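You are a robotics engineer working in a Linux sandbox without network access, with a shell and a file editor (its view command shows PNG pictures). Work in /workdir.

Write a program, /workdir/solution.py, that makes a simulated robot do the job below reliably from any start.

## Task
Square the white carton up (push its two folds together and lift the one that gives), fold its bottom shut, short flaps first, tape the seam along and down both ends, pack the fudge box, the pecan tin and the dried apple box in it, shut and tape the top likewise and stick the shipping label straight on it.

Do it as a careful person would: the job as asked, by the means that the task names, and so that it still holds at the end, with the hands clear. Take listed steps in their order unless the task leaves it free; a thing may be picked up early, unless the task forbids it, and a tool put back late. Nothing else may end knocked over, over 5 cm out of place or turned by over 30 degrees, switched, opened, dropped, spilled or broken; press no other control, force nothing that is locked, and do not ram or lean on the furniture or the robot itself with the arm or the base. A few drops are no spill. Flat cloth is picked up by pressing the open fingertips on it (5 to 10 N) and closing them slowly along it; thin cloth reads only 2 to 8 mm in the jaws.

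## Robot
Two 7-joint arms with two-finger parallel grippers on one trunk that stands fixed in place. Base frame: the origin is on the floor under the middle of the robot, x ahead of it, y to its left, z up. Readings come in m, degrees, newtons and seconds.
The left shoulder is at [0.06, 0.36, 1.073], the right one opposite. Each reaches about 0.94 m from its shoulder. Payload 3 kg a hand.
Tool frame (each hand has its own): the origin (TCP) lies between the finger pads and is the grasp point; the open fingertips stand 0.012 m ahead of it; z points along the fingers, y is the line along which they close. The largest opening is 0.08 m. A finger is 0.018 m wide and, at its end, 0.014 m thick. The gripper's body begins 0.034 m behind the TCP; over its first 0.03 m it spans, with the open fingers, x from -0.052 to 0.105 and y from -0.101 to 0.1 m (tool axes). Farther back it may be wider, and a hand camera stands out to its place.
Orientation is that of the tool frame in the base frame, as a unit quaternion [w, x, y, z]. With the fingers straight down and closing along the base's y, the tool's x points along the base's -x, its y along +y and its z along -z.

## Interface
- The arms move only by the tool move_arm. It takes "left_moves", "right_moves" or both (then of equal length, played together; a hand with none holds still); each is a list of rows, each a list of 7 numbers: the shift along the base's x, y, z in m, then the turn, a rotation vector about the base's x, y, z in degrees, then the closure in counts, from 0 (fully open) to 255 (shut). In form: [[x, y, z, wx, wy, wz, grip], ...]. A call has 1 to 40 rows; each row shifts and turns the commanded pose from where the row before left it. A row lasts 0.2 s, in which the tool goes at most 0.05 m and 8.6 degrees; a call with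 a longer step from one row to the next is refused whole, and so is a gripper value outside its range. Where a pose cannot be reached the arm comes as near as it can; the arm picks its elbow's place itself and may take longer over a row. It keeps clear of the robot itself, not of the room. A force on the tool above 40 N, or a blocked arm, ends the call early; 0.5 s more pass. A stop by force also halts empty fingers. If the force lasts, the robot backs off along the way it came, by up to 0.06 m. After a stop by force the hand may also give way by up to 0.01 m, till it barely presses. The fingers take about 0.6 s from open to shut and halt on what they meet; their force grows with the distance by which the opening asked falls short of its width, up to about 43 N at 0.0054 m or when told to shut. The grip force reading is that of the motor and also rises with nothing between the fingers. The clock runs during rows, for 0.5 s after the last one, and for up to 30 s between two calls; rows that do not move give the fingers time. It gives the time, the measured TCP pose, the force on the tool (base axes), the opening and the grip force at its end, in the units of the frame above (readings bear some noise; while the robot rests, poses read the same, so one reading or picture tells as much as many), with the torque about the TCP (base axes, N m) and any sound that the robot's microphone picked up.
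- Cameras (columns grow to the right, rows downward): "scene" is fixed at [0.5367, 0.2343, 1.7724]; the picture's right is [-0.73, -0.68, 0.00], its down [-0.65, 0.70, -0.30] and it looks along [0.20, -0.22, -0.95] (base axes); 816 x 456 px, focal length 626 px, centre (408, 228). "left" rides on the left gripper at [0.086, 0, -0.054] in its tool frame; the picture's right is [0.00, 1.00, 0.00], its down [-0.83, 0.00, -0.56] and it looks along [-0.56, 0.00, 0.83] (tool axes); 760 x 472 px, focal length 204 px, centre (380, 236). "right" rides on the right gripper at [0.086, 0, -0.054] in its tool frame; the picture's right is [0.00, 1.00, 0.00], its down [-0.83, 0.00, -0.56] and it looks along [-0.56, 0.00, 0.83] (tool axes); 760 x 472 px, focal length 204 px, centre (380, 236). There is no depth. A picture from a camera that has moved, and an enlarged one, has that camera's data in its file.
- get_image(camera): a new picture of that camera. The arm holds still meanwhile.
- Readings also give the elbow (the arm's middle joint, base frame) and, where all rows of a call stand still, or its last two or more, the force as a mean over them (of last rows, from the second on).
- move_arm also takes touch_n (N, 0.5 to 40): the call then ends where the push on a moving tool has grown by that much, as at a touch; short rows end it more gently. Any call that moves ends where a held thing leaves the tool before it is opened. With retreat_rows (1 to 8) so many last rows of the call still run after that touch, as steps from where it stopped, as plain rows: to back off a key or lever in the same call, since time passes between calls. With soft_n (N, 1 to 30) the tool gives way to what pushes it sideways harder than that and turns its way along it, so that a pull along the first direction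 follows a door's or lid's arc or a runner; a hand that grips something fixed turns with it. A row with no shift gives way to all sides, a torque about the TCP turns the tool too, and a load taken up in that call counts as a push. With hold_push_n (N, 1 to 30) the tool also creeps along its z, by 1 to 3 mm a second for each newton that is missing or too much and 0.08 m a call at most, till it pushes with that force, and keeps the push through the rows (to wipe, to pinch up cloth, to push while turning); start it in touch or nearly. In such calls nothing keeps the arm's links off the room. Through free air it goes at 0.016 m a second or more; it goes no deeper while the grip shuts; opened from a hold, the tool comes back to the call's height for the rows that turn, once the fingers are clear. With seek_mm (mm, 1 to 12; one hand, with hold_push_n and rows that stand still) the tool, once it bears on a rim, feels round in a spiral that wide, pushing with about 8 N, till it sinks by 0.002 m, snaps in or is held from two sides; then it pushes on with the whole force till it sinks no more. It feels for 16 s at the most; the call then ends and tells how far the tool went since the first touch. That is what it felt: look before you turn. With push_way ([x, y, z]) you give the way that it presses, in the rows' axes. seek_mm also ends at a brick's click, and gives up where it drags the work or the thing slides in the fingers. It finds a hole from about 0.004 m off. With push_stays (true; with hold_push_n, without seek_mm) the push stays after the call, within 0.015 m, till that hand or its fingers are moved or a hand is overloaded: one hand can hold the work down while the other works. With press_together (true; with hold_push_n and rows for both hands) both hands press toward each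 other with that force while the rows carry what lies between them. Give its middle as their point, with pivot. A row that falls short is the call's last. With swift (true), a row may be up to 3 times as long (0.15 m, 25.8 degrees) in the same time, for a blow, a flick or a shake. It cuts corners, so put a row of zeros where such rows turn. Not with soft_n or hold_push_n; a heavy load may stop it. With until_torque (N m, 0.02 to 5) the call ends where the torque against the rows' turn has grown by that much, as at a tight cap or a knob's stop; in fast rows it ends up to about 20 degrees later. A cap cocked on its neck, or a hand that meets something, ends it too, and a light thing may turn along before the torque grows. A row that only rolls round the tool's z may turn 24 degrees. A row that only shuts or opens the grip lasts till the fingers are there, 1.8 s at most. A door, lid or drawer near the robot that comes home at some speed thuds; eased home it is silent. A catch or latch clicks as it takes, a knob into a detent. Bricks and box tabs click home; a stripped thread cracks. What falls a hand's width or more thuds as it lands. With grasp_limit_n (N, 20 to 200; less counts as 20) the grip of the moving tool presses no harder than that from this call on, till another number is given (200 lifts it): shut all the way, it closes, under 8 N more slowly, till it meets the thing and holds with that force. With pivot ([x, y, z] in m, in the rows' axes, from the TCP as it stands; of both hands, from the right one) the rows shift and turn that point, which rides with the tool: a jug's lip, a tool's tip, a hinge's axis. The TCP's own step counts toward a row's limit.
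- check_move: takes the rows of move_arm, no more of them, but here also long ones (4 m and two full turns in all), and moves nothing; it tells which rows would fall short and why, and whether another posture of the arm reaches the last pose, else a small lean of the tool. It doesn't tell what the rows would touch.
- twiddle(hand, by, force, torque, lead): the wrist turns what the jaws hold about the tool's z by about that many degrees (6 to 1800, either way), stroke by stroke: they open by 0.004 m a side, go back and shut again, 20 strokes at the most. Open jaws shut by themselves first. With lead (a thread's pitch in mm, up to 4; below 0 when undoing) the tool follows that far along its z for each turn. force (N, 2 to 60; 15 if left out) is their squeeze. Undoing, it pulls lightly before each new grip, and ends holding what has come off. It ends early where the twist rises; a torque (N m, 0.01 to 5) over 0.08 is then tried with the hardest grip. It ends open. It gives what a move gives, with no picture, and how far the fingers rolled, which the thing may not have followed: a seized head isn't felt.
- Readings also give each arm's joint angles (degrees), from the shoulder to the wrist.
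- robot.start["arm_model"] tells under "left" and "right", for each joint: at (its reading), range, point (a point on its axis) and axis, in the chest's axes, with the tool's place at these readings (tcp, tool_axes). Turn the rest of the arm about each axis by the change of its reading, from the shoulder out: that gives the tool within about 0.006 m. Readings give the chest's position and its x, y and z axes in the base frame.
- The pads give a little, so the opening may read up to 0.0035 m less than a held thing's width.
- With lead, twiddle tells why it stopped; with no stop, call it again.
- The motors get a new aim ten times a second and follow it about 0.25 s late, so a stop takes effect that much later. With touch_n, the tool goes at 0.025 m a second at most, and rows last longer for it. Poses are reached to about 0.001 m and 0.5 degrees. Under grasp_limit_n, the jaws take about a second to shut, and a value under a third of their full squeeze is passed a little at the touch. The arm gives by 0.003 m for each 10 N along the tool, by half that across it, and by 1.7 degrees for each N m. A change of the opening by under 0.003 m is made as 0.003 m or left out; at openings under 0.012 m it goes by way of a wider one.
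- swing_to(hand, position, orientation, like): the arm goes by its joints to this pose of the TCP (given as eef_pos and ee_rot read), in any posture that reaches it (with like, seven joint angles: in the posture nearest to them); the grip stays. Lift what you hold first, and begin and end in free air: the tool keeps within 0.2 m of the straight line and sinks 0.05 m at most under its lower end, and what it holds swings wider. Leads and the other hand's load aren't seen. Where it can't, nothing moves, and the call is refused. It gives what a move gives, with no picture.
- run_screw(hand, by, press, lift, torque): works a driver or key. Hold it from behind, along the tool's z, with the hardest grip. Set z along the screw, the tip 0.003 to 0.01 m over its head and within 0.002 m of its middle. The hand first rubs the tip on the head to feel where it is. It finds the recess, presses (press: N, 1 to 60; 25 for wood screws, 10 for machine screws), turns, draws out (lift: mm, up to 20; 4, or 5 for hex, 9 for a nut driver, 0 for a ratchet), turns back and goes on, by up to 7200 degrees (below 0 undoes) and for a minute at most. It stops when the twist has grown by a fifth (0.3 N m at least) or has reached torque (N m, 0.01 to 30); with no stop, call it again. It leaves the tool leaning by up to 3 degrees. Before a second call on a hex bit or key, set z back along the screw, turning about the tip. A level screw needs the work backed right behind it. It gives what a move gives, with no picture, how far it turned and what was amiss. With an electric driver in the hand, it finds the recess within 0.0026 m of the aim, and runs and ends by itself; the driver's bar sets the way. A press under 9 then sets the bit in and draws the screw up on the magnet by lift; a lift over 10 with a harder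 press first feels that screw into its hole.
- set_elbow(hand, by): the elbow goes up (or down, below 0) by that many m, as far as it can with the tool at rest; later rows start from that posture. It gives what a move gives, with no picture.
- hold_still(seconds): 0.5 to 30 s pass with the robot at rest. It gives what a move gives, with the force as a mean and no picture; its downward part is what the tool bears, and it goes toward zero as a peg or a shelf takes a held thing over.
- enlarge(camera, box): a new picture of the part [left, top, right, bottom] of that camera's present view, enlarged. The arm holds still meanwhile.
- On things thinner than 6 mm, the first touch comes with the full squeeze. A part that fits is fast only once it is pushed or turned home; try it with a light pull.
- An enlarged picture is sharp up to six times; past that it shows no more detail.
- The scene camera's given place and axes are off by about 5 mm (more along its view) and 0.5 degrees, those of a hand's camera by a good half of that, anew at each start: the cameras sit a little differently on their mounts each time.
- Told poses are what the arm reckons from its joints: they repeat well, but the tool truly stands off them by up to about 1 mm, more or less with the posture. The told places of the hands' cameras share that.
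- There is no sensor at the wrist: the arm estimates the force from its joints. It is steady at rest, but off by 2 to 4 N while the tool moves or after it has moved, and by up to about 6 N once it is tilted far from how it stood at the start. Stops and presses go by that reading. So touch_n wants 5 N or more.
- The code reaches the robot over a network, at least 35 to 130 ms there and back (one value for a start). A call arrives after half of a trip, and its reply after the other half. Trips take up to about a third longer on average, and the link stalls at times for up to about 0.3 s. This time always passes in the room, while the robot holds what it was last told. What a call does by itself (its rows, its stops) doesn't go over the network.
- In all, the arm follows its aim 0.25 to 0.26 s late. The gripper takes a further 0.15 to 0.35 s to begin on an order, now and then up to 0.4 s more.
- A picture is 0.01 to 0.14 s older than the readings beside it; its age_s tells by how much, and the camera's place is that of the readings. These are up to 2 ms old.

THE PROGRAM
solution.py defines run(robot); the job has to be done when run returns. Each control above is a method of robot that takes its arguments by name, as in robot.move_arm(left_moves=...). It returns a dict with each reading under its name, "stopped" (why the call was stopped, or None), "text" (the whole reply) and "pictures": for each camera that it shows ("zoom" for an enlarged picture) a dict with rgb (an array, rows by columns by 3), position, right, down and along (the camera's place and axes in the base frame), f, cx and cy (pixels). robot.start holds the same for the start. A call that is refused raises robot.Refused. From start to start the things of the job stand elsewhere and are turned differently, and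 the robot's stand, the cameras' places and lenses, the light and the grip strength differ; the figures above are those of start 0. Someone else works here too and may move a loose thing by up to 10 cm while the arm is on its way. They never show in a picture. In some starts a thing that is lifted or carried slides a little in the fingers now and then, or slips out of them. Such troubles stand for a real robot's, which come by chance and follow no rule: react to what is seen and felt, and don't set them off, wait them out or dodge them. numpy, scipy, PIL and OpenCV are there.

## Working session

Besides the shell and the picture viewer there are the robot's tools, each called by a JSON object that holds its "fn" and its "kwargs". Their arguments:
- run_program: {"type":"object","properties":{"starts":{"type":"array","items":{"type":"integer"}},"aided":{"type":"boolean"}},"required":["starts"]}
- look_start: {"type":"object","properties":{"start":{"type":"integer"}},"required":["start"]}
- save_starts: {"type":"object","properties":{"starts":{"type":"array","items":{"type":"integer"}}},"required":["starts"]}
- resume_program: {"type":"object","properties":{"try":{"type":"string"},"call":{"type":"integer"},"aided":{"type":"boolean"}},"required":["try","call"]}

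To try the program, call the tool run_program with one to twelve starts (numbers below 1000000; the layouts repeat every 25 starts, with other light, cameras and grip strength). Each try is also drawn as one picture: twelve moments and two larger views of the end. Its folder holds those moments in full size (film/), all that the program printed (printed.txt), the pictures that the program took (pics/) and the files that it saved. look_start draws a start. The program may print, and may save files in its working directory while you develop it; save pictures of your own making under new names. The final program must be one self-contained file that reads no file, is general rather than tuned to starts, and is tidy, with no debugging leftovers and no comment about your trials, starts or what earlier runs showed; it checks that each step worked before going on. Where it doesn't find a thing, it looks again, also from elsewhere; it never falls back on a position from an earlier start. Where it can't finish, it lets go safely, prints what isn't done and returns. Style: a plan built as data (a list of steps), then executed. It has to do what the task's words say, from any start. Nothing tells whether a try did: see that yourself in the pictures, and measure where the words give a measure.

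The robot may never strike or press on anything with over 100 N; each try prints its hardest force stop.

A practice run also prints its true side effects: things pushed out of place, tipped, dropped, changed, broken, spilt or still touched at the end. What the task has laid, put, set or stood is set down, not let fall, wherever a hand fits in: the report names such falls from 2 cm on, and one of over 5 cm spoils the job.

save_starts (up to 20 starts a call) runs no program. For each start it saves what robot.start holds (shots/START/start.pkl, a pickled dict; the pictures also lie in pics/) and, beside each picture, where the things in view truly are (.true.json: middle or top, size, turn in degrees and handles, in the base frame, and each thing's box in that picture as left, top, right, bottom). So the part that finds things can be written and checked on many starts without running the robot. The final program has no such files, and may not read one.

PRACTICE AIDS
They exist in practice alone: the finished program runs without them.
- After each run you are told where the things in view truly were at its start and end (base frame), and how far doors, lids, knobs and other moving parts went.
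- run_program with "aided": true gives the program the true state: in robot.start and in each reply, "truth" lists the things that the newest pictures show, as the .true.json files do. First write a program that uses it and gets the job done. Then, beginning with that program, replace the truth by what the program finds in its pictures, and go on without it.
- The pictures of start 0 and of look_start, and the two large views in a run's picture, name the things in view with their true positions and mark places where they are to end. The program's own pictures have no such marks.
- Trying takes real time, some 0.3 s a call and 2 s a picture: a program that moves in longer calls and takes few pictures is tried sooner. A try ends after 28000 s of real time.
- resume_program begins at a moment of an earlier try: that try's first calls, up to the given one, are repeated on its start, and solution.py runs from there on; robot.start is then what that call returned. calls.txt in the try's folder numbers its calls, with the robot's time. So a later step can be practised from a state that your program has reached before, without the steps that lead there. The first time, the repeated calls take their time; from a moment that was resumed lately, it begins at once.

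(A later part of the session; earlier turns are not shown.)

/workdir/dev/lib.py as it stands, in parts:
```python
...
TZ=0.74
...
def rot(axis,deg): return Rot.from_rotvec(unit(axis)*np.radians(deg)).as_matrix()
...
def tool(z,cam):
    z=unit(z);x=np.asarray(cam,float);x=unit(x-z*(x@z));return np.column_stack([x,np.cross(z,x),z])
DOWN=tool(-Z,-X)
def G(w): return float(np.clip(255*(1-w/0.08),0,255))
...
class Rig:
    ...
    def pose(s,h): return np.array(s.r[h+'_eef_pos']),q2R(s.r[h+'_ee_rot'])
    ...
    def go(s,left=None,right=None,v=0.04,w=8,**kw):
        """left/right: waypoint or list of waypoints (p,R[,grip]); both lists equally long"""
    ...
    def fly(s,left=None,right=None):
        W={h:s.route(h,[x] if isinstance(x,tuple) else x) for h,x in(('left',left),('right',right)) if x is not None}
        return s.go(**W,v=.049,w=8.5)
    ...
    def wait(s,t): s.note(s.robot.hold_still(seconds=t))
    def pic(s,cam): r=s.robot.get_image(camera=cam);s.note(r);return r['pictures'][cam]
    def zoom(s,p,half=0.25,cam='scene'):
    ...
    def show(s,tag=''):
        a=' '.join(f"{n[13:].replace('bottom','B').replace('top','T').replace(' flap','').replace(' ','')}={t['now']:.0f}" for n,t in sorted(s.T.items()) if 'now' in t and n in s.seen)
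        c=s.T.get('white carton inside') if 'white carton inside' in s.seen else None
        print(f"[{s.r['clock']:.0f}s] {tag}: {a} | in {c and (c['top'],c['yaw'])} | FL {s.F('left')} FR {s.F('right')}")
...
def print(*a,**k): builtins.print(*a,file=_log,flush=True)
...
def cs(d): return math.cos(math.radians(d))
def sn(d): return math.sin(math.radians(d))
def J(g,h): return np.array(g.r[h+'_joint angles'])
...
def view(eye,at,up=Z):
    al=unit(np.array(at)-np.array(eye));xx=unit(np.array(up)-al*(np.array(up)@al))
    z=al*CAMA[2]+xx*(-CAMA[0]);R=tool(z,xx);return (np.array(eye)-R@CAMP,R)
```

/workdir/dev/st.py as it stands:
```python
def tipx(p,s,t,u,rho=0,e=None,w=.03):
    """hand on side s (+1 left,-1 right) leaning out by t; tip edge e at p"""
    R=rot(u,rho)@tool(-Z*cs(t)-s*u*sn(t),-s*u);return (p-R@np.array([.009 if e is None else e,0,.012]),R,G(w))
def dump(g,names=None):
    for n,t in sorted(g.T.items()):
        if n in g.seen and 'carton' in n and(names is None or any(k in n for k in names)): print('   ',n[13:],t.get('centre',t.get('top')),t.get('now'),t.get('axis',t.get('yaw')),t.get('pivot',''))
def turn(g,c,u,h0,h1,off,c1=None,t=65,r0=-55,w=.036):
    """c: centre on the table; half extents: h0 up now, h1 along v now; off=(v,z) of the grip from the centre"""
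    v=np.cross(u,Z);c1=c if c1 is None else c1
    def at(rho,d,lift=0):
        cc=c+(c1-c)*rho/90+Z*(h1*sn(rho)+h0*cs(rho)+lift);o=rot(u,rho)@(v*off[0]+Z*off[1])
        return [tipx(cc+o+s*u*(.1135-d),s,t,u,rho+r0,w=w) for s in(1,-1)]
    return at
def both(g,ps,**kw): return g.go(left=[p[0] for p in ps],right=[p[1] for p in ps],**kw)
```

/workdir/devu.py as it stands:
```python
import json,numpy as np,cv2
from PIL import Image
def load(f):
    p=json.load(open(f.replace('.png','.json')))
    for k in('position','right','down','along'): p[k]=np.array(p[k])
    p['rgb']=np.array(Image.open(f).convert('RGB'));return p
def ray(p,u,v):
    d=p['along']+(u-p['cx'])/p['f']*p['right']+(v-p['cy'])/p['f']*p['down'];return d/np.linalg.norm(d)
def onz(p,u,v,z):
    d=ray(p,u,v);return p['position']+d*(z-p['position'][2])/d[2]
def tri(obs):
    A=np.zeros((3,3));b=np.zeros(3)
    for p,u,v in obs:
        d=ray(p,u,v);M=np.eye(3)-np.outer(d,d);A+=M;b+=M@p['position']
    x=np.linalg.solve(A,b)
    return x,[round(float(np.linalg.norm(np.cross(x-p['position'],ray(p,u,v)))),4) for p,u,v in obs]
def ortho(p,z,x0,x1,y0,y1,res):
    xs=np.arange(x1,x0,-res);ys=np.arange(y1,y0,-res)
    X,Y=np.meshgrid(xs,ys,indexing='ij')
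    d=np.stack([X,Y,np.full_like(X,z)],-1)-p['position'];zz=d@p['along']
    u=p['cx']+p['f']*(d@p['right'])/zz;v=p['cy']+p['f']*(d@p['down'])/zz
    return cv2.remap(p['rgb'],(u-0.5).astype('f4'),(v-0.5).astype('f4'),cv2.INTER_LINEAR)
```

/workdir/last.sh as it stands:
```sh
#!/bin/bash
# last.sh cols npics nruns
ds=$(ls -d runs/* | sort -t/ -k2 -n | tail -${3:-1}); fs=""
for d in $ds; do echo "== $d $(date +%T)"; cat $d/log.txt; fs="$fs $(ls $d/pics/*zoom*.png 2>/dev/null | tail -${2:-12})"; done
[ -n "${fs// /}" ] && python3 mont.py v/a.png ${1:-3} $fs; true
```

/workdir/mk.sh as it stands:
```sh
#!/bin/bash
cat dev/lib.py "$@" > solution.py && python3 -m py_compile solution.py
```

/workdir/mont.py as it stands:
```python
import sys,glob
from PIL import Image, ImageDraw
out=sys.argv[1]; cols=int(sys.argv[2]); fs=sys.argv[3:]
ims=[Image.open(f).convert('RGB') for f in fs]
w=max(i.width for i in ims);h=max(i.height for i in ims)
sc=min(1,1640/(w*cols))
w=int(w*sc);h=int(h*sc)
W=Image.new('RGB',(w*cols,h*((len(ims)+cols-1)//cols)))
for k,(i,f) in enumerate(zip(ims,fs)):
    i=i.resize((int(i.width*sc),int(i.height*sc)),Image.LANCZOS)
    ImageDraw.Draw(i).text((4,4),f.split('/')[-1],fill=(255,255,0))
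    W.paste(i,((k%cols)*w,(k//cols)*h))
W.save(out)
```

{"fn": "resume_program", "kwargs": {"try": "010_start37", "call": 15, "aided": true}}

```text
start 37: the program ran to its end; ended at 55 s after 19 calls; force stops 0; side effects: none; picture: runs/023_start37/film.png
truly, at the start (base frame, m): fudge box middle [0.677, -0.237, 0.758], turned 3.0 degrees; white carton inside top [0.643, 0.178, 0.818], turned -89.0 degrees; pecan tin middle [0.507, -0.434, 0.771], turned -43.0 degrees; dried apple box middle [0.642, -0.367, 0.76], turned -29.0 degrees; shipping label middle [0.803, -0.216, 0.815], turned -115.0 degrees; white carton left bottom flap middle [0.602, 0.213, 0.748], turned to 0.0 degrees (shut 90.0, open 0.0); white carton left wall middle [0.687, 0.214, 0.748], turned to 2.0 degrees (shut 90.0, open 0.0); white carton front bottom flap middle [0.599, 0.177, 0.742], turned to 0.0 degrees (shut 90.0, open 0.0); white carton left top flap middle [0.772, 0.216, 0.748], turned to 0.0 degrees (shut 90.0, open 0.0); white carton front top flap middle [0.776, 0.18, 0.742], turned to 0.0 degrees (shut 90.0, open 0.0); white carton back bottom flap middle [0.601, 0.027, 0.751], turned to 0.0 degrees (shut 90.0, open 0.0); white carton back wall middle [0.69, 0.029, 0.751], turned to 178.0 degrees (shut 90.0, open 0.0); white carton back top flap middle [0.779, 0.031, 0.751], turned to 0.0 degrees (shut 90.0, open 0.0)
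truly, at the end (base frame, m): white carton middle [0.589, 0.206, 0.866], turned -78.0 degrees; white carton inside top [0.664, 0.222, 0.911], turned -78.0 degrees; pecan tin middle [0.507, -0.434, 0.771], turned -43.0 degrees; shipping label middle [0.803, -0.216, 0.815], turned -115.0 degrees; white carton left bottom flap middle [0.628, 0.27, 0.951], turned to 0.5 degrees (shut 90.0, open 0.0); white carton left wall middle [0.628, 0.27, 0.866], turned to 40.3 degrees (shut 90.0, open 0.0); white carton right bottom flap middle [0.672, 0.052, 0.951], turned to 0.0 degrees (shut 90.0, open 0.0); white carton front bottom flap middle [0.589, 0.206, 0.955], turned to 0.0 degrees (shut 90.0, open 0.0); white carton right wall middle [0.672, 0.052, 0.866], turned to 40.3 degrees (shut 90.0, open 0.0); white carton back bottom flap middle [0.711, 0.116, 0.955], turned to 0.0 degrees (shut 90.0, open 0.0); white carton left top flap middle [0.628, 0.27, 0.782], turned to 0.0 degrees (shut 90.0, open 0.0); white carton back wall middle [0.711, 0.116, 0.866], turned to 139.7 degrees (shut 90.0, open 0.0); white carton right top flap middle [0.672, 0.052, 0.782], turned to -0.0 degrees (shut 90.0, open 0.0); white carton front top flap middle [0.59, 0.206, 0.778], turned to 1.4 degrees (shut 90.0, open 0.0); white carton back top flap middle [0.712, 0.116, 0.778], turned to -0.3 degrees (shut 90.0, open 0.0); label feeder middle [0.826, -0.227, 0.777], turned -115.0 degrees
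truly, parts that move: white carton left bottom flap turns from 90 (shut) to 0 (open) degrees: 0 at the start, 0 to 0.5 on the way, 0.5 at the end; white carton left wall turns from 90 (shut) to 0 (open) degrees: 2 at the start, 2 to 89.3 on the way, 40.3 at the end; white carton front bottom flap turns from 90 (shut) to 0 (open) degrees: 0 at the start, 0 to 0 on the way, 0 at the end; white carton left top flap turns from 90 (shut) to 0 (open) degrees: 0 at the start, 0 to 0 on the way, 0 at the end; white carton front top flap turns from 90 (shut) to 0 (open) degrees: 0 at the start, 0 to 1.6 on the way, 1.4 at the end; white carton back bottom flap turns from 90 (shut) to 0 (open) degrees: 0 at the start, 0 to 0 on the way, 0 at the end; white carton back wall turns from 90 (shut) to 0 (open) degrees: 178 at the start, 90.7 to 178 on the way, 139.7 at the end; white carton back top flap turns from 90 (shut) to 0 (open) degrees: 0 at the start, -0.3 to 0 on the way, -0.3 at the end
```

```bash
cd /workdir && ./last.sh 2 6
```

```text
== runs/023_start37 14:57:18
[31s] left holds: backB=0 backT=0 backwall=91 frontB=0 frontT=0 leftB=0 leftT=0 leftwall=89 rightB=0 rightT=-0 rightwall=89 | in None | FL [ 1.5 -3.1  7.2] FR [ 0.2 -2.2  7.7]
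[36s] right there: backB=0 backT=0 backwall=91 frontB=0 frontT=0 leftB=0 leftT=0 leftwall=89 rightB=0 rightT=-0 rightwall=89 | in None | FL [ 1.1 -2.3  6.5] FR [ 1.6 -3.4 -1.8]
[-31.4  95.8  74.  108.1  -2.   -9.1  25.9]
[40s] left off: backB=0 backT=0 backwall=132 frontB=0 frontT=0 leftB=0 leftT=0 leftwall=48 rightB=0 rightT=-0 rightwall=48 | in ([0.642, 0.266, 0.818], -90.0) | FL [ 2.9 -0.8  0.4] FR [ 0.5 -1.  -2.4]
[41s] left there: backB=0 backT=0 backwall=133 frontB=0 frontT=0 leftB=0 leftT=0 leftwall=47 rightB=0 rightT=-0 rightwall=47 | in ([0.643, 0.262, 0.82], -90.0) | FL [2.2 5.5 0.4] FR [ 0.7 -6.2 -2.4]
[-49.   45.3  41.9 116.1  72.5  49.9 -25.1]
[43s] squeezed: backB=0 backT=0 backwall=132 frontB=0 frontT=0 leftB=0 leftT=0 leftwall=48 rightB=0 rightT=-0 rightwall=48 | in ([0.643, 0.262, 0.819], -90.0) | FL [ 2.2 11.7  2. ] FR [  0.7 -13.2  -1.9]
[45s] rho 30: backB=0 backT=0 backwall=132 frontB=0 frontT=2 leftB=0 leftT=0 leftwall=48 rightB=0 rightT=-0 rightwall=48 | in ([0.646, 0.239, 0.901], -88.0) | FL [ 2.6 10.3  0.9] FR [  2.1 -10.6  -3.9]
[-40.7  36.3  37.6 111.   60.9  54.9  20.6] [-29.1  70.8  68.9 104.3  18.7  10.5  54.3]
[47s] rho 60: backB=0 backT=0 backwall=137 frontB=0 frontT=2 leftB=0 leftT=0 leftwall=43 rightB=0 rightT=-0 rightwall=43 | in ([0.66, 0.229, 0.929], -83.0) | FL [ 0.4 -0.5  0.5] FR [ 1.2 -1.5 -2.3]
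[-31.4  40.9  31.2  98.2  49.7  66.5  59.1] [-23.5  63.8  59.7  91.6  23.3  35.9  82.7]
[49s] rho 90: backB=0 backT=-0 backwall=140 frontB=0 frontT=1 leftB=0 leftT=0 leftwall=40 rightB=0 rightT=-0 rightwall=40 | in ([0.674, 0.219, 0.911], -83.0) | FL [ 2.4 -2.4 -0.1] FR [ 1.3 -0.9 -2. ]
[-23.9  54.4  25.9  80.7  44.2  81.   89.5] [-17.   70.2  51.   74.3  25.8  59.  106. ]
    back wall [0.712, 0.108, 0.866] 139.8 [0.0, 0.0, 1.0] [0.724, -0.001, 0.866]
    left wall [0.643, 0.269, 0.866] 40.2 [0.0, 0.0, 1.0] [0.697, 0.217, 0.866]
    right wall [0.668, 0.048, 0.866] 40.2 [0.0, 0.0, 1.0] [0.614, 0.1, 0.866]
[50s] down: backB=0 backT=-0 backwall=140 frontB=0 leftB=0 leftT=0 leftwall=40 rightB=0 rightT=-0 rightwall=40 | in ([0.674, 0.219, 0.911], -83.0) | FL [ 2.4 -3.3  0.8] FR [ 0.9 -0.4 -1. ]
[53s] released: backB=0 backwall=140 frontB=0 frontT=1 leftB=0 leftT=0 leftwall=40 rightB=0 rightT=-0 rightwall=40 | in ([0.674, 0.219, 0.911], -83.0) | FL [ 2.5 -3.6  1. ] FR [ 1.4  0.9 -2. ]
    back wall [0.712, 0.108, 0.866] 139.8 [0.0, 0.0, 1.0] [0.724, -0.001, 0.866]
    left wall [0.643, 0.269, 0.866] 40.2 [0.0, 0.0, 1.0] [0.697, 0.217, 0.866]
    right wall [0.667, 0.048, 0.866] 40.2 [0.0, 0.0, 1.0] [0.613, 0.1, 0.866]
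[0.678  0.1176 0.74  ]
[-38.8  36.7  34.6 106.4  54.8  67.9  48.9] [-38.4  62.3  66.5 106.2  29.1  32.7  69.4]
[55s] ready: backB=0 backwall=140 frontB=0 frontT=1 leftB=0 leftT=0 leftwall=40 rightB=0 rightT=-0 rightwall=40 | in ([0.664, 0.222, 0.911], -78.0) | FL [ 2.4 -2.   1.1] FR [ 0.5  0.2 -2.3]
```

View /workdir/v/a.png

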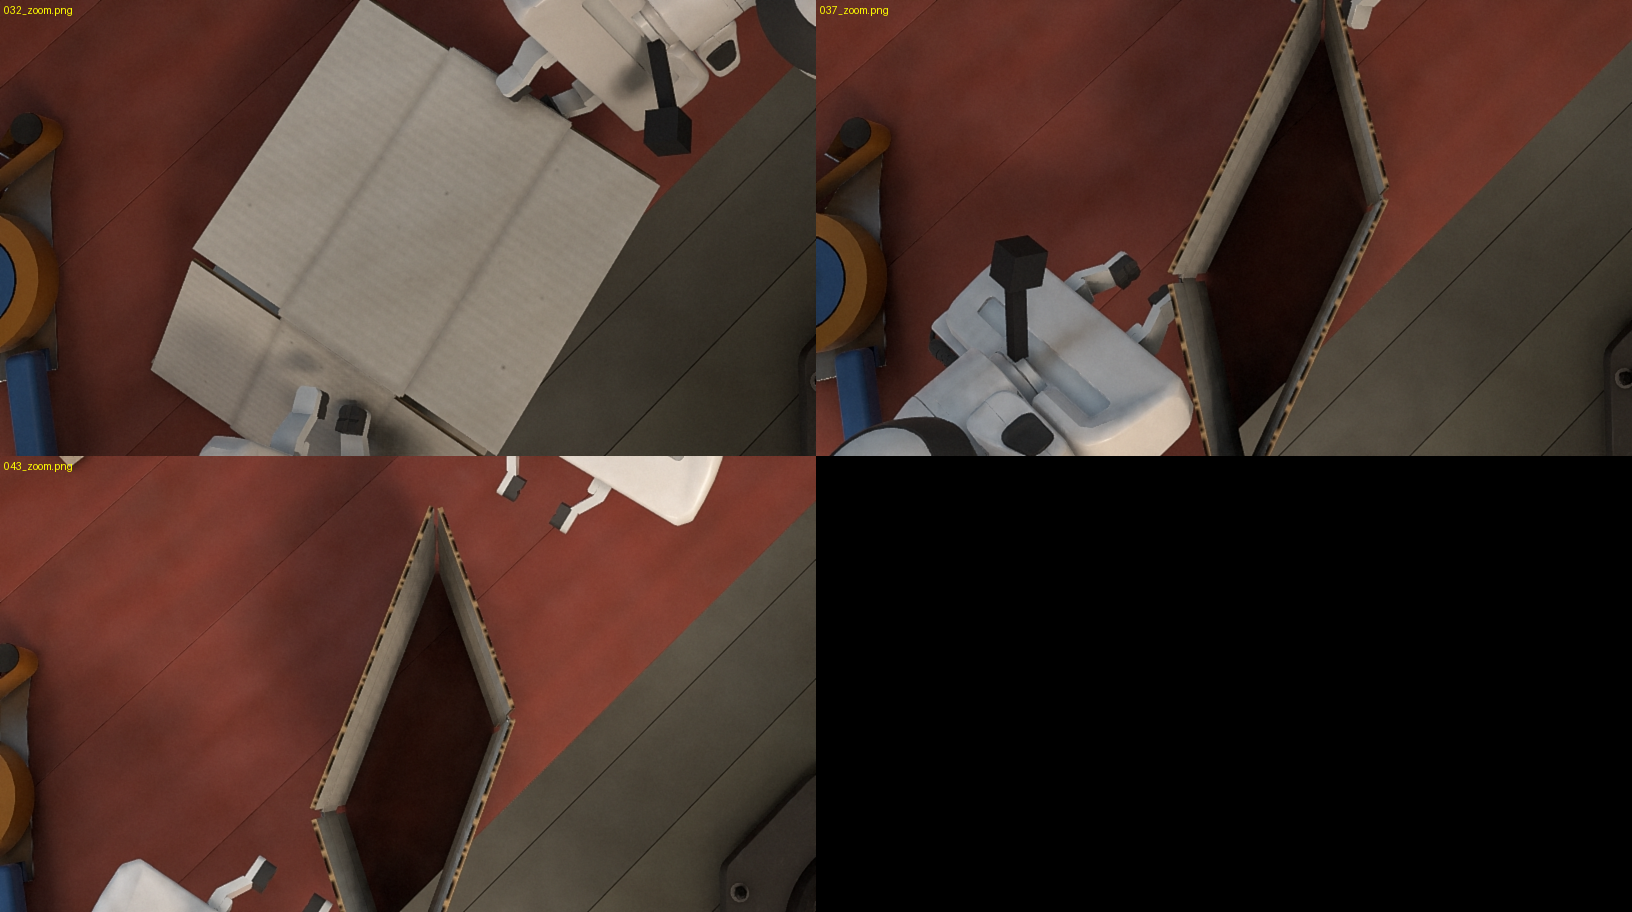

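```bash
cd /workdir
cat > dev/e2.py <<'E'
def main(robot):
    g=Rig(robot)
    p=np.array([.5,.12,1.05])
    g.fly(right=view([.5,-.2,1.1],p+Z*.05,Z));print(J(g,'right'))
    for R,w in((tool(-Z,Y),.08),(tool(-Z,Y),0),(DOWN,.08)):
        g.fly(left=(p,R,G(w)));g.wait(1);z=g.zoom(p+Z*.07,.22,'right')
        print(json.dumps([g.pose('left')[0].tolist(),g.pose('left')[1].tolist()]))
E
./mk.sh dev/e2.py
```

```text
(no output)
```

{"fn": "run_program", "kwargs": {"starts": [0], "aided": true}}

```text
start 0: the program ran to its end; ended at 17 s after 13 calls; force stops 0; side effects: none; picture: runs/024_start0/film.png
truly, at the start (base frame, m): fudge box middle [0.613, -0.236, 0.758], turned -86.0 degrees; white carton inside top [0.684, 0.22, 0.818], turned -93.0 degrees; pecan tin middle [0.697, -0.245, 0.771], turned 3.0 degrees; dried apple box middle [0.693, -0.442, 0.76], turned -48.0 degrees; shipping label middle [0.823, -0.25, 0.815], turned -90.0 degrees; white carton front bottom flap middle [0.64, 0.222, 0.742], turned to 0.0 degrees (shut 90.0, open 0.0); white carton left bottom flap middle [0.645, 0.257, 0.748], turned to 0.0 degrees (shut 90.0, open 0.0); white carton back bottom flap middle [0.633, 0.072, 0.751], turned to 0.0 degrees (shut 90.0, open 0.0); white carton right bottom flap middle [0.635, 0.037, 0.744], turned to -0.0 degrees (shut 90.0, open 0.0); white carton left wall middle [0.73, 0.253, 0.748], turned to 2.0 degrees (shut 90.0, open 0.0); white carton back wall middle [0.722, 0.068, 0.751], turned to 178.0 degrees (shut 90.0, open 0.0); white carton right wall middle [0.72, 0.033, 0.744], turned to 2.0 degrees (shut 90.0, open 0.0); white carton left top flap middle [0.815, 0.249, 0.748], turned to 0.0 degrees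 (shut 90.0, open 0.0); white carton front top flap middle [0.817, 0.214, 0.742], turned to 0.0 degrees (shut 90.0, open 0.0); blue tape gun middle [0.742, 0.438, 0.769], turned -5.0 degrees; white carton back top flap middle [0.81, 0.064, 0.751], turned to 0.0 degrees (shut 90.0, open 0.0)
truly, at the end (base frame, m): fudge box middle [0.613, -0.236, 0.758], turned -86.0 degrees; white carton inside top [0.684, 0.22, 0.818], turned -93.0 degrees; pecan tin middle [0.697, -0.245, 0.771], turned 3.0 degrees; dried apple box middle [0.693, -0.442, 0.76], turned -48.0 degrees; shipping label middle [0.823, -0.25, 0.815], turned -90.0 degrees; white carton back bottom flap middle [0.633, 0.072, 0.751], turned to 0.0 degrees (shut 90.0, open 0.0); white carton front bottom flap middle [0.64, 0.222, 0.742], turned to 0.0 degrees (shut 90.0, open 0.0); white carton left bottom flap middle [0.645, 0.257, 0.748], turned to 0.0 degrees (shut 90.0, open 0.0); white carton back wall middle [0.722, 0.068, 0.751], turned to 178.0 degrees (shut 90.0, open 0.0); white carton left wall middle [0.73, 0.253, 0.748], turned to 2.0 degrees (shut 90.0, open 0.0); white carton back top flap middle [0.81, 0.064, 0.751], turned to 0.0 degrees (shut 90.0, open 0.0)
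truly, parts that move: white carton front bottom flap turns from 90 (shut) to 0 (open) degrees: 0 at the start, 0 to 0 on the way, 0 at the end; white carton left bottom flap turns from 90 (shut) to 0 (open) degrees: 0 at the start, 0 to 0 on the way, 0 at the end; white carton back bottom flap turns from 90 (shut) to 0 (open) degrees: 0 at the start, 0 to 0 on the way, 0 at the end; white carton right bottom flap turns from 90 (shut) to 0 (open) degrees: -0 at the start, -0 to -0 on the way, -0 at the end; white carton left wall turns from 90 (shut) to 0 (open) degrees: 2 at the start, 2 to 2 on the way, 2 at the end; white carton back wall turns from 90 (shut) to 0 (open) degrees: 178 at the start, 178 to 178 on the way, 178 at the end; white carton right wall turns from 90 (shut) to 0 (open) degrees: 2 at the start, 2 to 2 on the way, 2 at the end; white carton left top flap turns from 90 (shut) to 0 (open) degrees: 0 at the start, 0 to 0 on the way, 0 at the end
```

```bash
cd /workdir && cat > v/h.py <<'E'
from devu import *
import glob
d=sorted(glob.glob('runs/*'))[-1];L=[json.loads(l) for l in open(d+'/log.txt') if l.startswith('[[')]
fs=sorted(glob.glob(d+'/pics/*zoom.png'));out=[]
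for (p,R),f,k in zip(L,fs,(1,1,0)):
    p=np.array(p);R=np.array(R);pic=load(f);res=.0004
    a,b=np.meshgrid(np.arange(-.12,.12,res),np.arange(-.17,.03,res))
    W=p+a[...,None]*R[:,k]+b[...,None]*R[:,2]-pic['position'];z=W@pic['along']
    im=cv2.remap(pic['rgb'],(pic['cx']+pic['f']*(W@pic['right'])/z-.5).astype('f4'),(pic['cy']+pic['f']*(W@pic['down'])/z-.5).astype('f4'),cv2.INTER_LINEAR)
    im=np.clip((im/255.)**.7*255,0,255).astype('u1');g=im.copy()
    for t in range(-12,13,2): cv2.line(g,(int((t/100+.12)/res),0),(int((t/100+.12)/res),500),(255,0,0) if t==0 else(0,255,0),1)
    for t in range(-16,3,2): cv2.line(g,(0,int((t/100+.17)/res)),(600,int((t/100+.17)/res)),(255,0,0) if t==0 else(0,255,0),1)
    out.append((im*.7+g*.3).astype('u1'))
Image.fromarray(np.hstack(out)).save('v/a.png')
E
PYTHONPATH=. python3 v/h.py; head -c 300 $(ls -d runs/*|tail -1)/log.txt
```

```text
[ 10.8  21.3  -5.5 138.  109.7 121.8  24.8]
[[0.5005, 0.1201, 1.0497], [[-0.0014144243312948202, 0.999998002225521, -0.001412426556815708], [0.999998002225521, 0.0014124265568155902, -0.001414424331294938], [-0.001412426556815708, -0.001414424331294938, -0.999998002225521]]]
[[0.5005, 0.1201, 1.0497Traceback (most recent call last):
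  File "/workdir/v/h.py", line 1, in <module>
    from devu import *
  File "/workdir/devu.py", line 1, in <module>
    import json,numpy as np,cv2
ModuleNotFoundError: No module named 'cv2'
```

View /workdir/v/a.png

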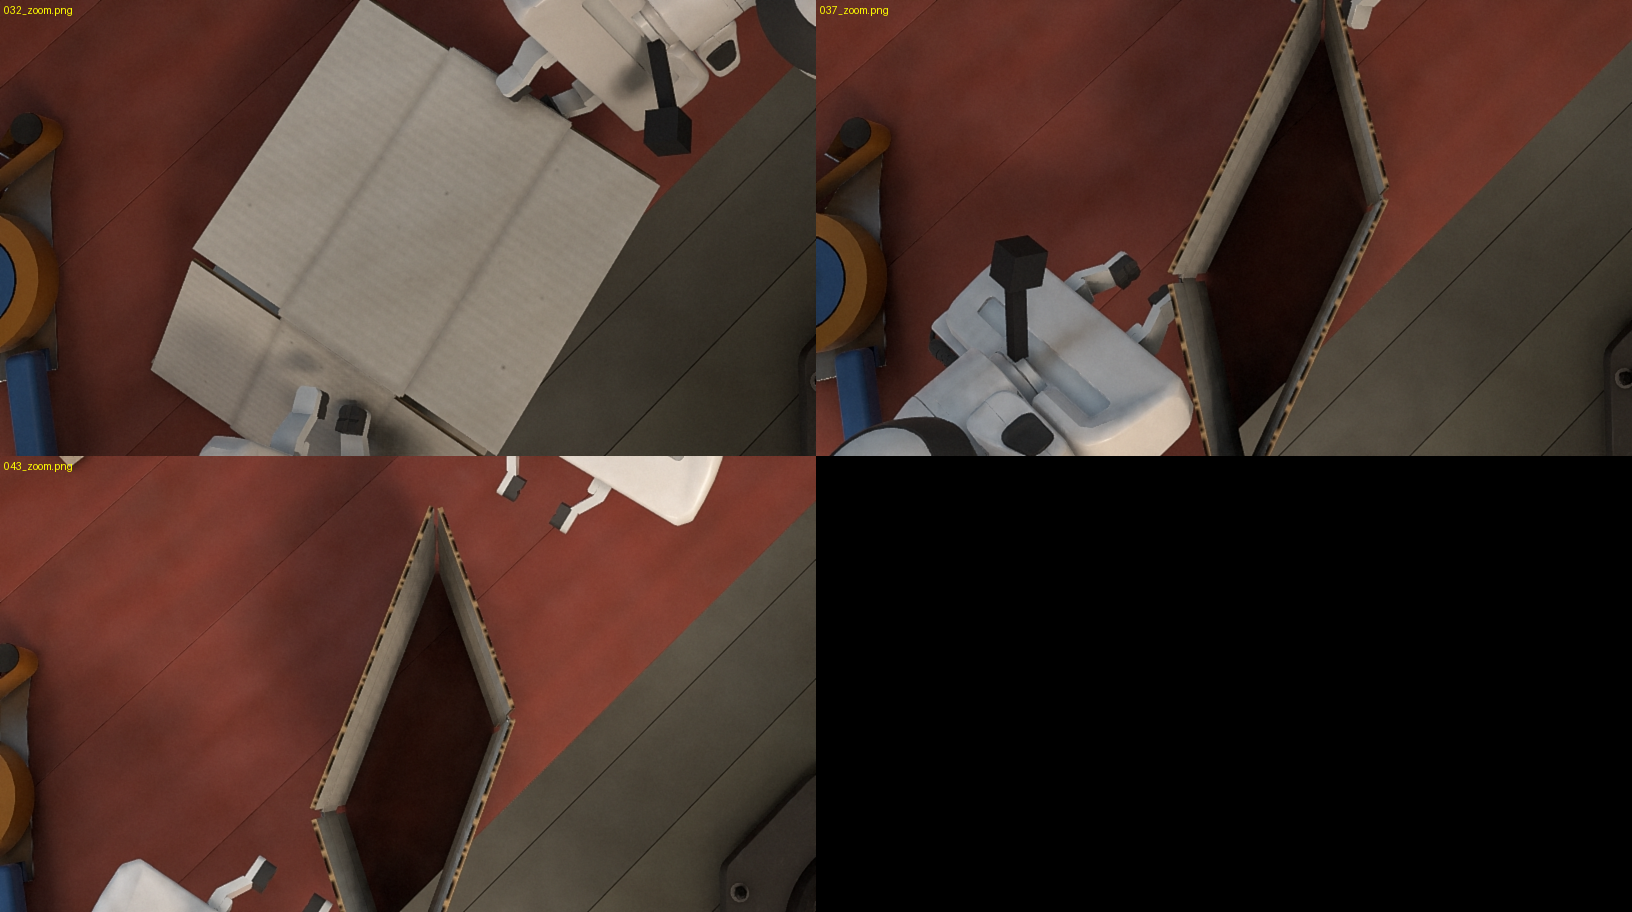

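```bash
cd /workdir && python3 - < v/h.py
```

```text
(no output)
```

View /workdir/v/a.png

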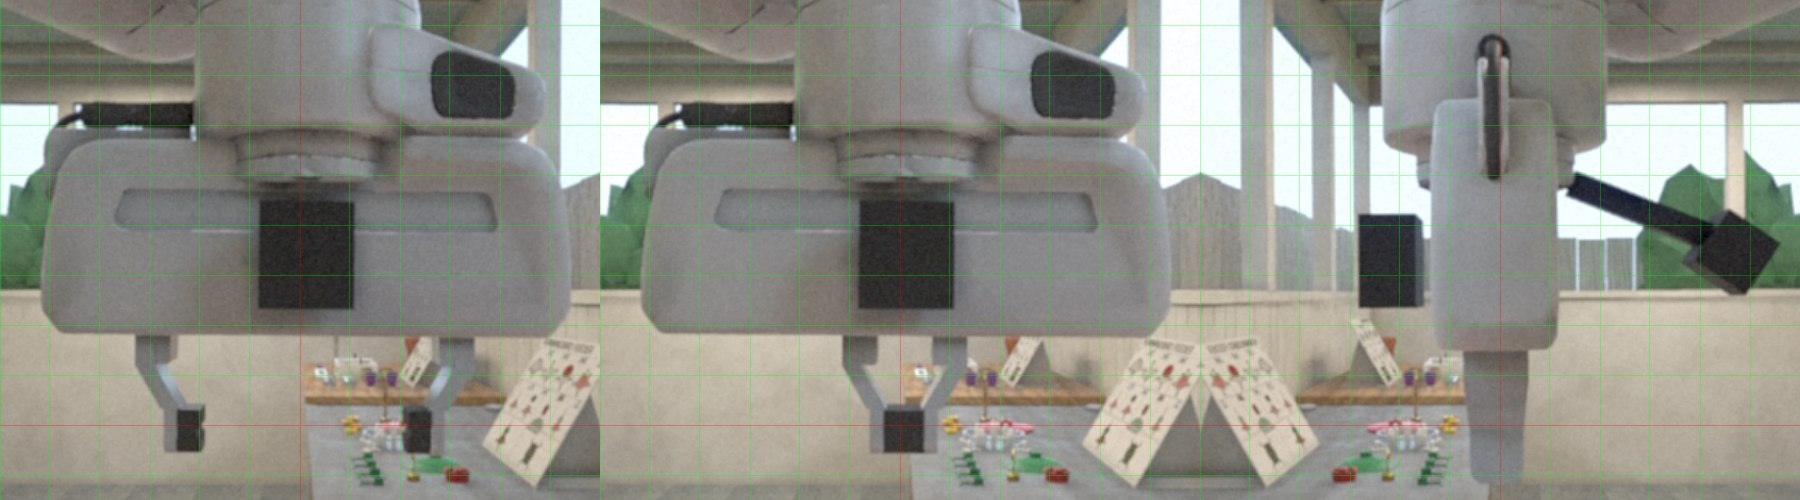

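```bash
cd /workdir
cat > dev/e1.py <<'E'
def main(robot):
    g=Rig(robot,(G(.03),G(.03)));u=rot(Z,1)@Y;v=np.cross(u,Z);C=np.array([.643,.177,TZ])+v*.044
    P=lambda a,b,c:C+a*u+b*v+c*Z
    g.go(right=(g.cmd['right'][0]-Z*.003,None))
    R=rot(Z,25)@tool(-Z*cs(70)-u*sn(70),-u);sy=np.sign(R[:,1]@v)
    def tip(a,r=.058,back=0):
        d=-v*cs(a)-u*sn(a);n=u*cs(a)-v*sn(a)
        p=P(.11,-.0455,.105)+d*r+n*(.0035+back)
        cor=[R@np.array([.009,sy*y,.011]) for y in(.04,.054)];k=min(c@n for c in cor)
        q=p-cor[1];q+=n*(cor[1]@n-k)
        return (q,R,0)
    g.go(left=[tipx(P(.14,0,.06),1,60,u),tip(0,back=.03),tip(0,back=.004)],v=.02);g.wait(.5);print(J(g,'left'));g.show('ready')
    last=0
    for a in(10,20,35,50,65,80):
        g.go(left=[tip(b) for b in range(last,a+1,5)],v=.005);g.show(f'fold {a}');last=a;print('    ',g.T['white carton back wall']['centre'],g.T['white carton back wall']['axis'])
    g.zoom(P(0,0,.07),.3)
    g.go(left=[tip(b) for b in range(last,-1,-10)]+[tip(0,back=.05)],v=.015);g.show('free')
    g.go(right=[tipx(P(-.125,0,.17),-1,20,u),tipx(P(-.17,0,.2),-1,40,u)],v=.01);g.wait(1);g.zoom(P(0,0,.07),.3);g.show('right off');dump(g)
E
./mk.sh dev/st.py dev/e1.py
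```

```text
(no output)
```

{"fn": "resume_program", "kwargs": {"try": "010_start37", "call": 15, "aided": true}}

```text
start 37: the program ran to its end; ended at 50 s after 15 calls; force stops 0; side effects: none; picture: runs/025_start37/film.png
truly, at the start (base frame, m): fudge box middle [0.677, -0.237, 0.758], turned 3.0 degrees; white carton inside top [0.643, 0.178, 0.818], turned -89.0 degrees; pecan tin middle [0.507, -0.434, 0.771], turned -43.0 degrees; dried apple box middle [0.642, -0.367, 0.76], turned -29.0 degrees; shipping label middle [0.803, -0.216, 0.815], turned -115.0 degrees; white carton left bottom flap middle [0.602, 0.213, 0.748], turned to 0.0 degrees (shut 90.0, open 0.0); white carton left wall middle [0.687, 0.214, 0.748], turned to 2.0 degrees (shut 90.0, open 0.0); white carton front bottom flap middle [0.599, 0.177, 0.742], turned to 0.0 degrees (shut 90.0, open 0.0); white carton left top flap middle [0.772, 0.216, 0.748], turned to 0.0 degrees (shut 90.0, open 0.0); white carton front top flap middle [0.776, 0.18, 0.742], turned to 0.0 degrees (shut 90.0, open 0.0); white carton back bottom flap middle [0.601, 0.027, 0.751], turned to 0.0 degrees (shut 90.0, open 0.0); white carton back wall middle [0.69, 0.029, 0.751], turned to 178.0 degrees (shut 90.0, open 0.0); white carton back top flap middle [0.779, 0.031, 0.751], turned to 0.0 degrees (shut 90.0, open 0.0)
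truly, at the end (base frame, m): pecan tin middle [0.507, -0.434, 0.771], turned -43.0 degrees; dried apple box middle [0.642, -0.367, 0.76], turned -29.0 degrees; shipping label middle [0.803, -0.216, 0.815], turned -115.0 degrees; white carton left bottom flap middle [0.612, 0.261, 0.818], turned to 37.5 degrees (shut 90.0, open 0.0); white carton right wall middle [0.691, 0.061, 0.82], turned to 81.7 degrees (shut 90.0, open 0.0); white carton right bottom flap middle [0.606, 0.06, 0.821], turned to 0.0 degrees (shut 90.0, open 0.0); white carton right top flap middle [0.776, 0.061, 0.818], turned to -0.0 degrees (shut 90.0, open 0.0); white carton left wall middle [0.689, 0.284, 0.82], turned to 81.7 degrees (shut 90.0, open 0.0); white carton back wall middle [0.692, 0.162, 0.896], turned to 98.3 degrees (shut 90.0, open 0.0); white carton back bottom flap middle [0.603, 0.161, 0.898], turned to 0.0 degrees (shut 90.0, open 0.0); white carton front bottom flap middle [0.6, 0.182, 0.743], turned to -3.3 degrees (shut 90.0, open 0.0); white carton back top flap middle [0.781, 0.162, 0.894], turned to 0.0 degrees (shut 90.0, open 0.0); white carton left top flap middle [0.774, 0.285, 0.819], turned to 0.0 degrees (shut 90.0, open 0.0); white carton front top flap middle [0.778, 0.184, 0.742], turned to 0.2 degrees (shut 90.0, open 0.0); label feeder middle [0.826, -0.227, 0.777], turned -115.0 degrees; blue tape gun middle [0.921, 0.409, 0.769], turned -44.0 degrees
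truly, parts that move: white carton left bottom flap turns from 90 (shut) to 0 (open) degrees: 0 at the start, 0 to 75.6 on the way, 37.5 at the end; white carton left wall turns from 90 (shut) to 0 (open) degrees: 2 at the start, 2 to 89.4 on the way, 81.7 at the end; white carton front bottom flap turns from 90 (shut) to 0 (open) degrees: 0 at the start, -3.3 to 0 on the way, -3.3 at the end; white carton left top flap turns from 90 (shut) to 0 (open) degrees: 0 at the start, 0 to 0 on the way, 0 at the end; white carton front top flap turns from 90 (shut) to 0 (open) degrees: 0 at the start, 0 to 0.2 on the way, 0.2 at the end; white carton back bottom flap turns from 90 (shut) to 0 (open) degrees: 0 at the start, 0 to 0 on the way, 0 at the end; white carton back wall turns from 90 (shut) to 0 (open) degrees: 178 at the start, 90.6 to 178 on the way, 98.3 at the end; white carton back top flap turns from 90 (shut) to 0 (open) degrees: 0 at the start, 0 to 0 on the way, 0 at the end
```

```bash
cd /workdir && ./last.sh 2 6
```

```text
== runs/025_start37 15:00:15
[-53.8  29.5  43.2 142.   90.5  48.7  15.4]
[32s] ready: backB=0 backT=0 backwall=91 frontB=0 frontT=0 leftB=0 leftT=0 leftwall=89 rightB=0 rightT=-0 rightwall=89 | in None | FL [ 1.9 -0.7  0.7] FR [-0.3 -2.7 13. ]
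[33s] fold 10: backB=0 backT=0 backwall=91 frontB=0 frontT=0 leftB=10 leftT=0 leftwall=89 rightB=0 rightT=-0 rightwall=89 | in None | FL [ 2.   0.9 -1. ] FR [-0.5 -4.1 12.8]
     [0.687, 0.176, 0.895] [-1.0, -0.02, 0.0]
[35s] fold 20: backB=0 backT=0 backwall=91 frontB=0 frontT=0 leftB=19 leftT=0 leftwall=89 rightB=0 rightT=-0 rightwall=89 | in None | FL [ 0.6  2.2 -0.5] FR [-0.9 -5.4 13.3]
     [0.687, 0.176, 0.895] [-1.0, -0.02, 0.0]
[37s] fold 35: backB=0 backT=0 backwall=91 frontB=0 frontT=0 leftB=34 leftT=0 leftwall=89 rightB=0 rightT=-0 rightwall=89 | in None | FL [-0.9  2.2  1.2] FR [-0.8 -5.4 13.1]
     [0.688, 0.176, 0.895] [-1.0, -0.02, 0.0]
[39s] fold 50: backB=0 backT=0 backwall=91 frontB=0 frontT=0 leftB=48 leftT=0 leftwall=89 rightB=0 rightT=-0 rightwall=89 | in None | FL [-0.5  3.7  0.7] FR [-0.6 -5.7 12.9]
     [0.688, 0.176, 0.895] [-1.0, -0.02, 0.0]
[41s] fold 65: backB=0 backT=0 backwall=91 frontB=0 frontT=0 leftB=64 leftT=0 leftwall=89 rightB=0 rightT=-0 rightwall=89 | in None | FL [ 0.2  3.9 -0.3] FR [-0.2 -5.3 12.7]
     [0.688, 0.176, 0.895] [-1.0, -0.02, 0.0]
[43s] fold 80: backB=0 backT=0 backwall=92 frontB=0 frontT=0 leftB=76 leftT=0 leftwall=88 rightB=0 rightT=-0 rightwall=88 | in None | FL [-1.2  5.9  0.7] FR [-0.1 -6.1 13.1]
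     [0.69, 0.175, 0.895] [-1.0, -0.01, 0.0]
[46s] free: backB=0 backT=0 backwall=91 leftB=38 leftT=0 leftwall=89 rightB=0 rightT=-0 rightwall=89 | in None | FL [ 2.3 -2.1  0.3] FR [ 1.8 -1.9 12.3]
[50s] right off: backB=0 backT=0 backwall=98 frontB=-3 frontT=0 leftB=38 leftT=0 leftwall=82 rightB=0 rightT=-0 rightwall=82 | in None | FL [ 2.  -1.9  0.3] FR [ 1.  -0.6 -1.4]
    back bottom flap [0.603, 0.161, 0.898] 0.0 [0.01, -1.0, 0.0] [0.641, 0.161, 0.897]
    back top flap [0.781, 0.162, 0.894] 0.0 [-0.01, 1.0, 0.0] [0.742, 0.162, 0.895]
    back wall [0.692, 0.162, 0.896] 98.3 [-1.0, -0.01, 0.02] [0.693, 0.052, 0.894]
    front bottom flap [0.6, 0.182, 0.743] -3.3 [-0.01, 1.0, 0.0] [0.638, 0.183, 0.745]
    front top flap [0.778, 0.184, 0.742] 0.2 [0.01, -1.0, 0.0] [0.739, 0.183, 0.743]
    left bottom flap [0.612, 0.261, 0.818] 37.5 [0.02, -0.14, 0.99] [0.643, 0.284, 0.821]
    left top flap [0.774, 0.285, 0.819] 0.0 [-0.02, 0.14, -0.99] [0.736, 0.285, 0.819]
    left wall [0.689, 0.284, 0.82] 81.7 [-1.0, -0.01, 0.02] [0.691, 0.272, 0.894]
    right bottom flap [0.606, 0.06, 0.821] 0.0 [-0.02, 0.14, -0.99] [0.644, 0.06, 0.82]
    right top flap [0.776, 0.061, 0.818] -0.0 [0.02, -0.14, 0.99] [0.738, 0.061, 0.819]
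    right wall [0.691, 0.061, 0.82] 81.7 [-1.0, -0.01, 0.02] [0.69, 0.073, 0.746]
```

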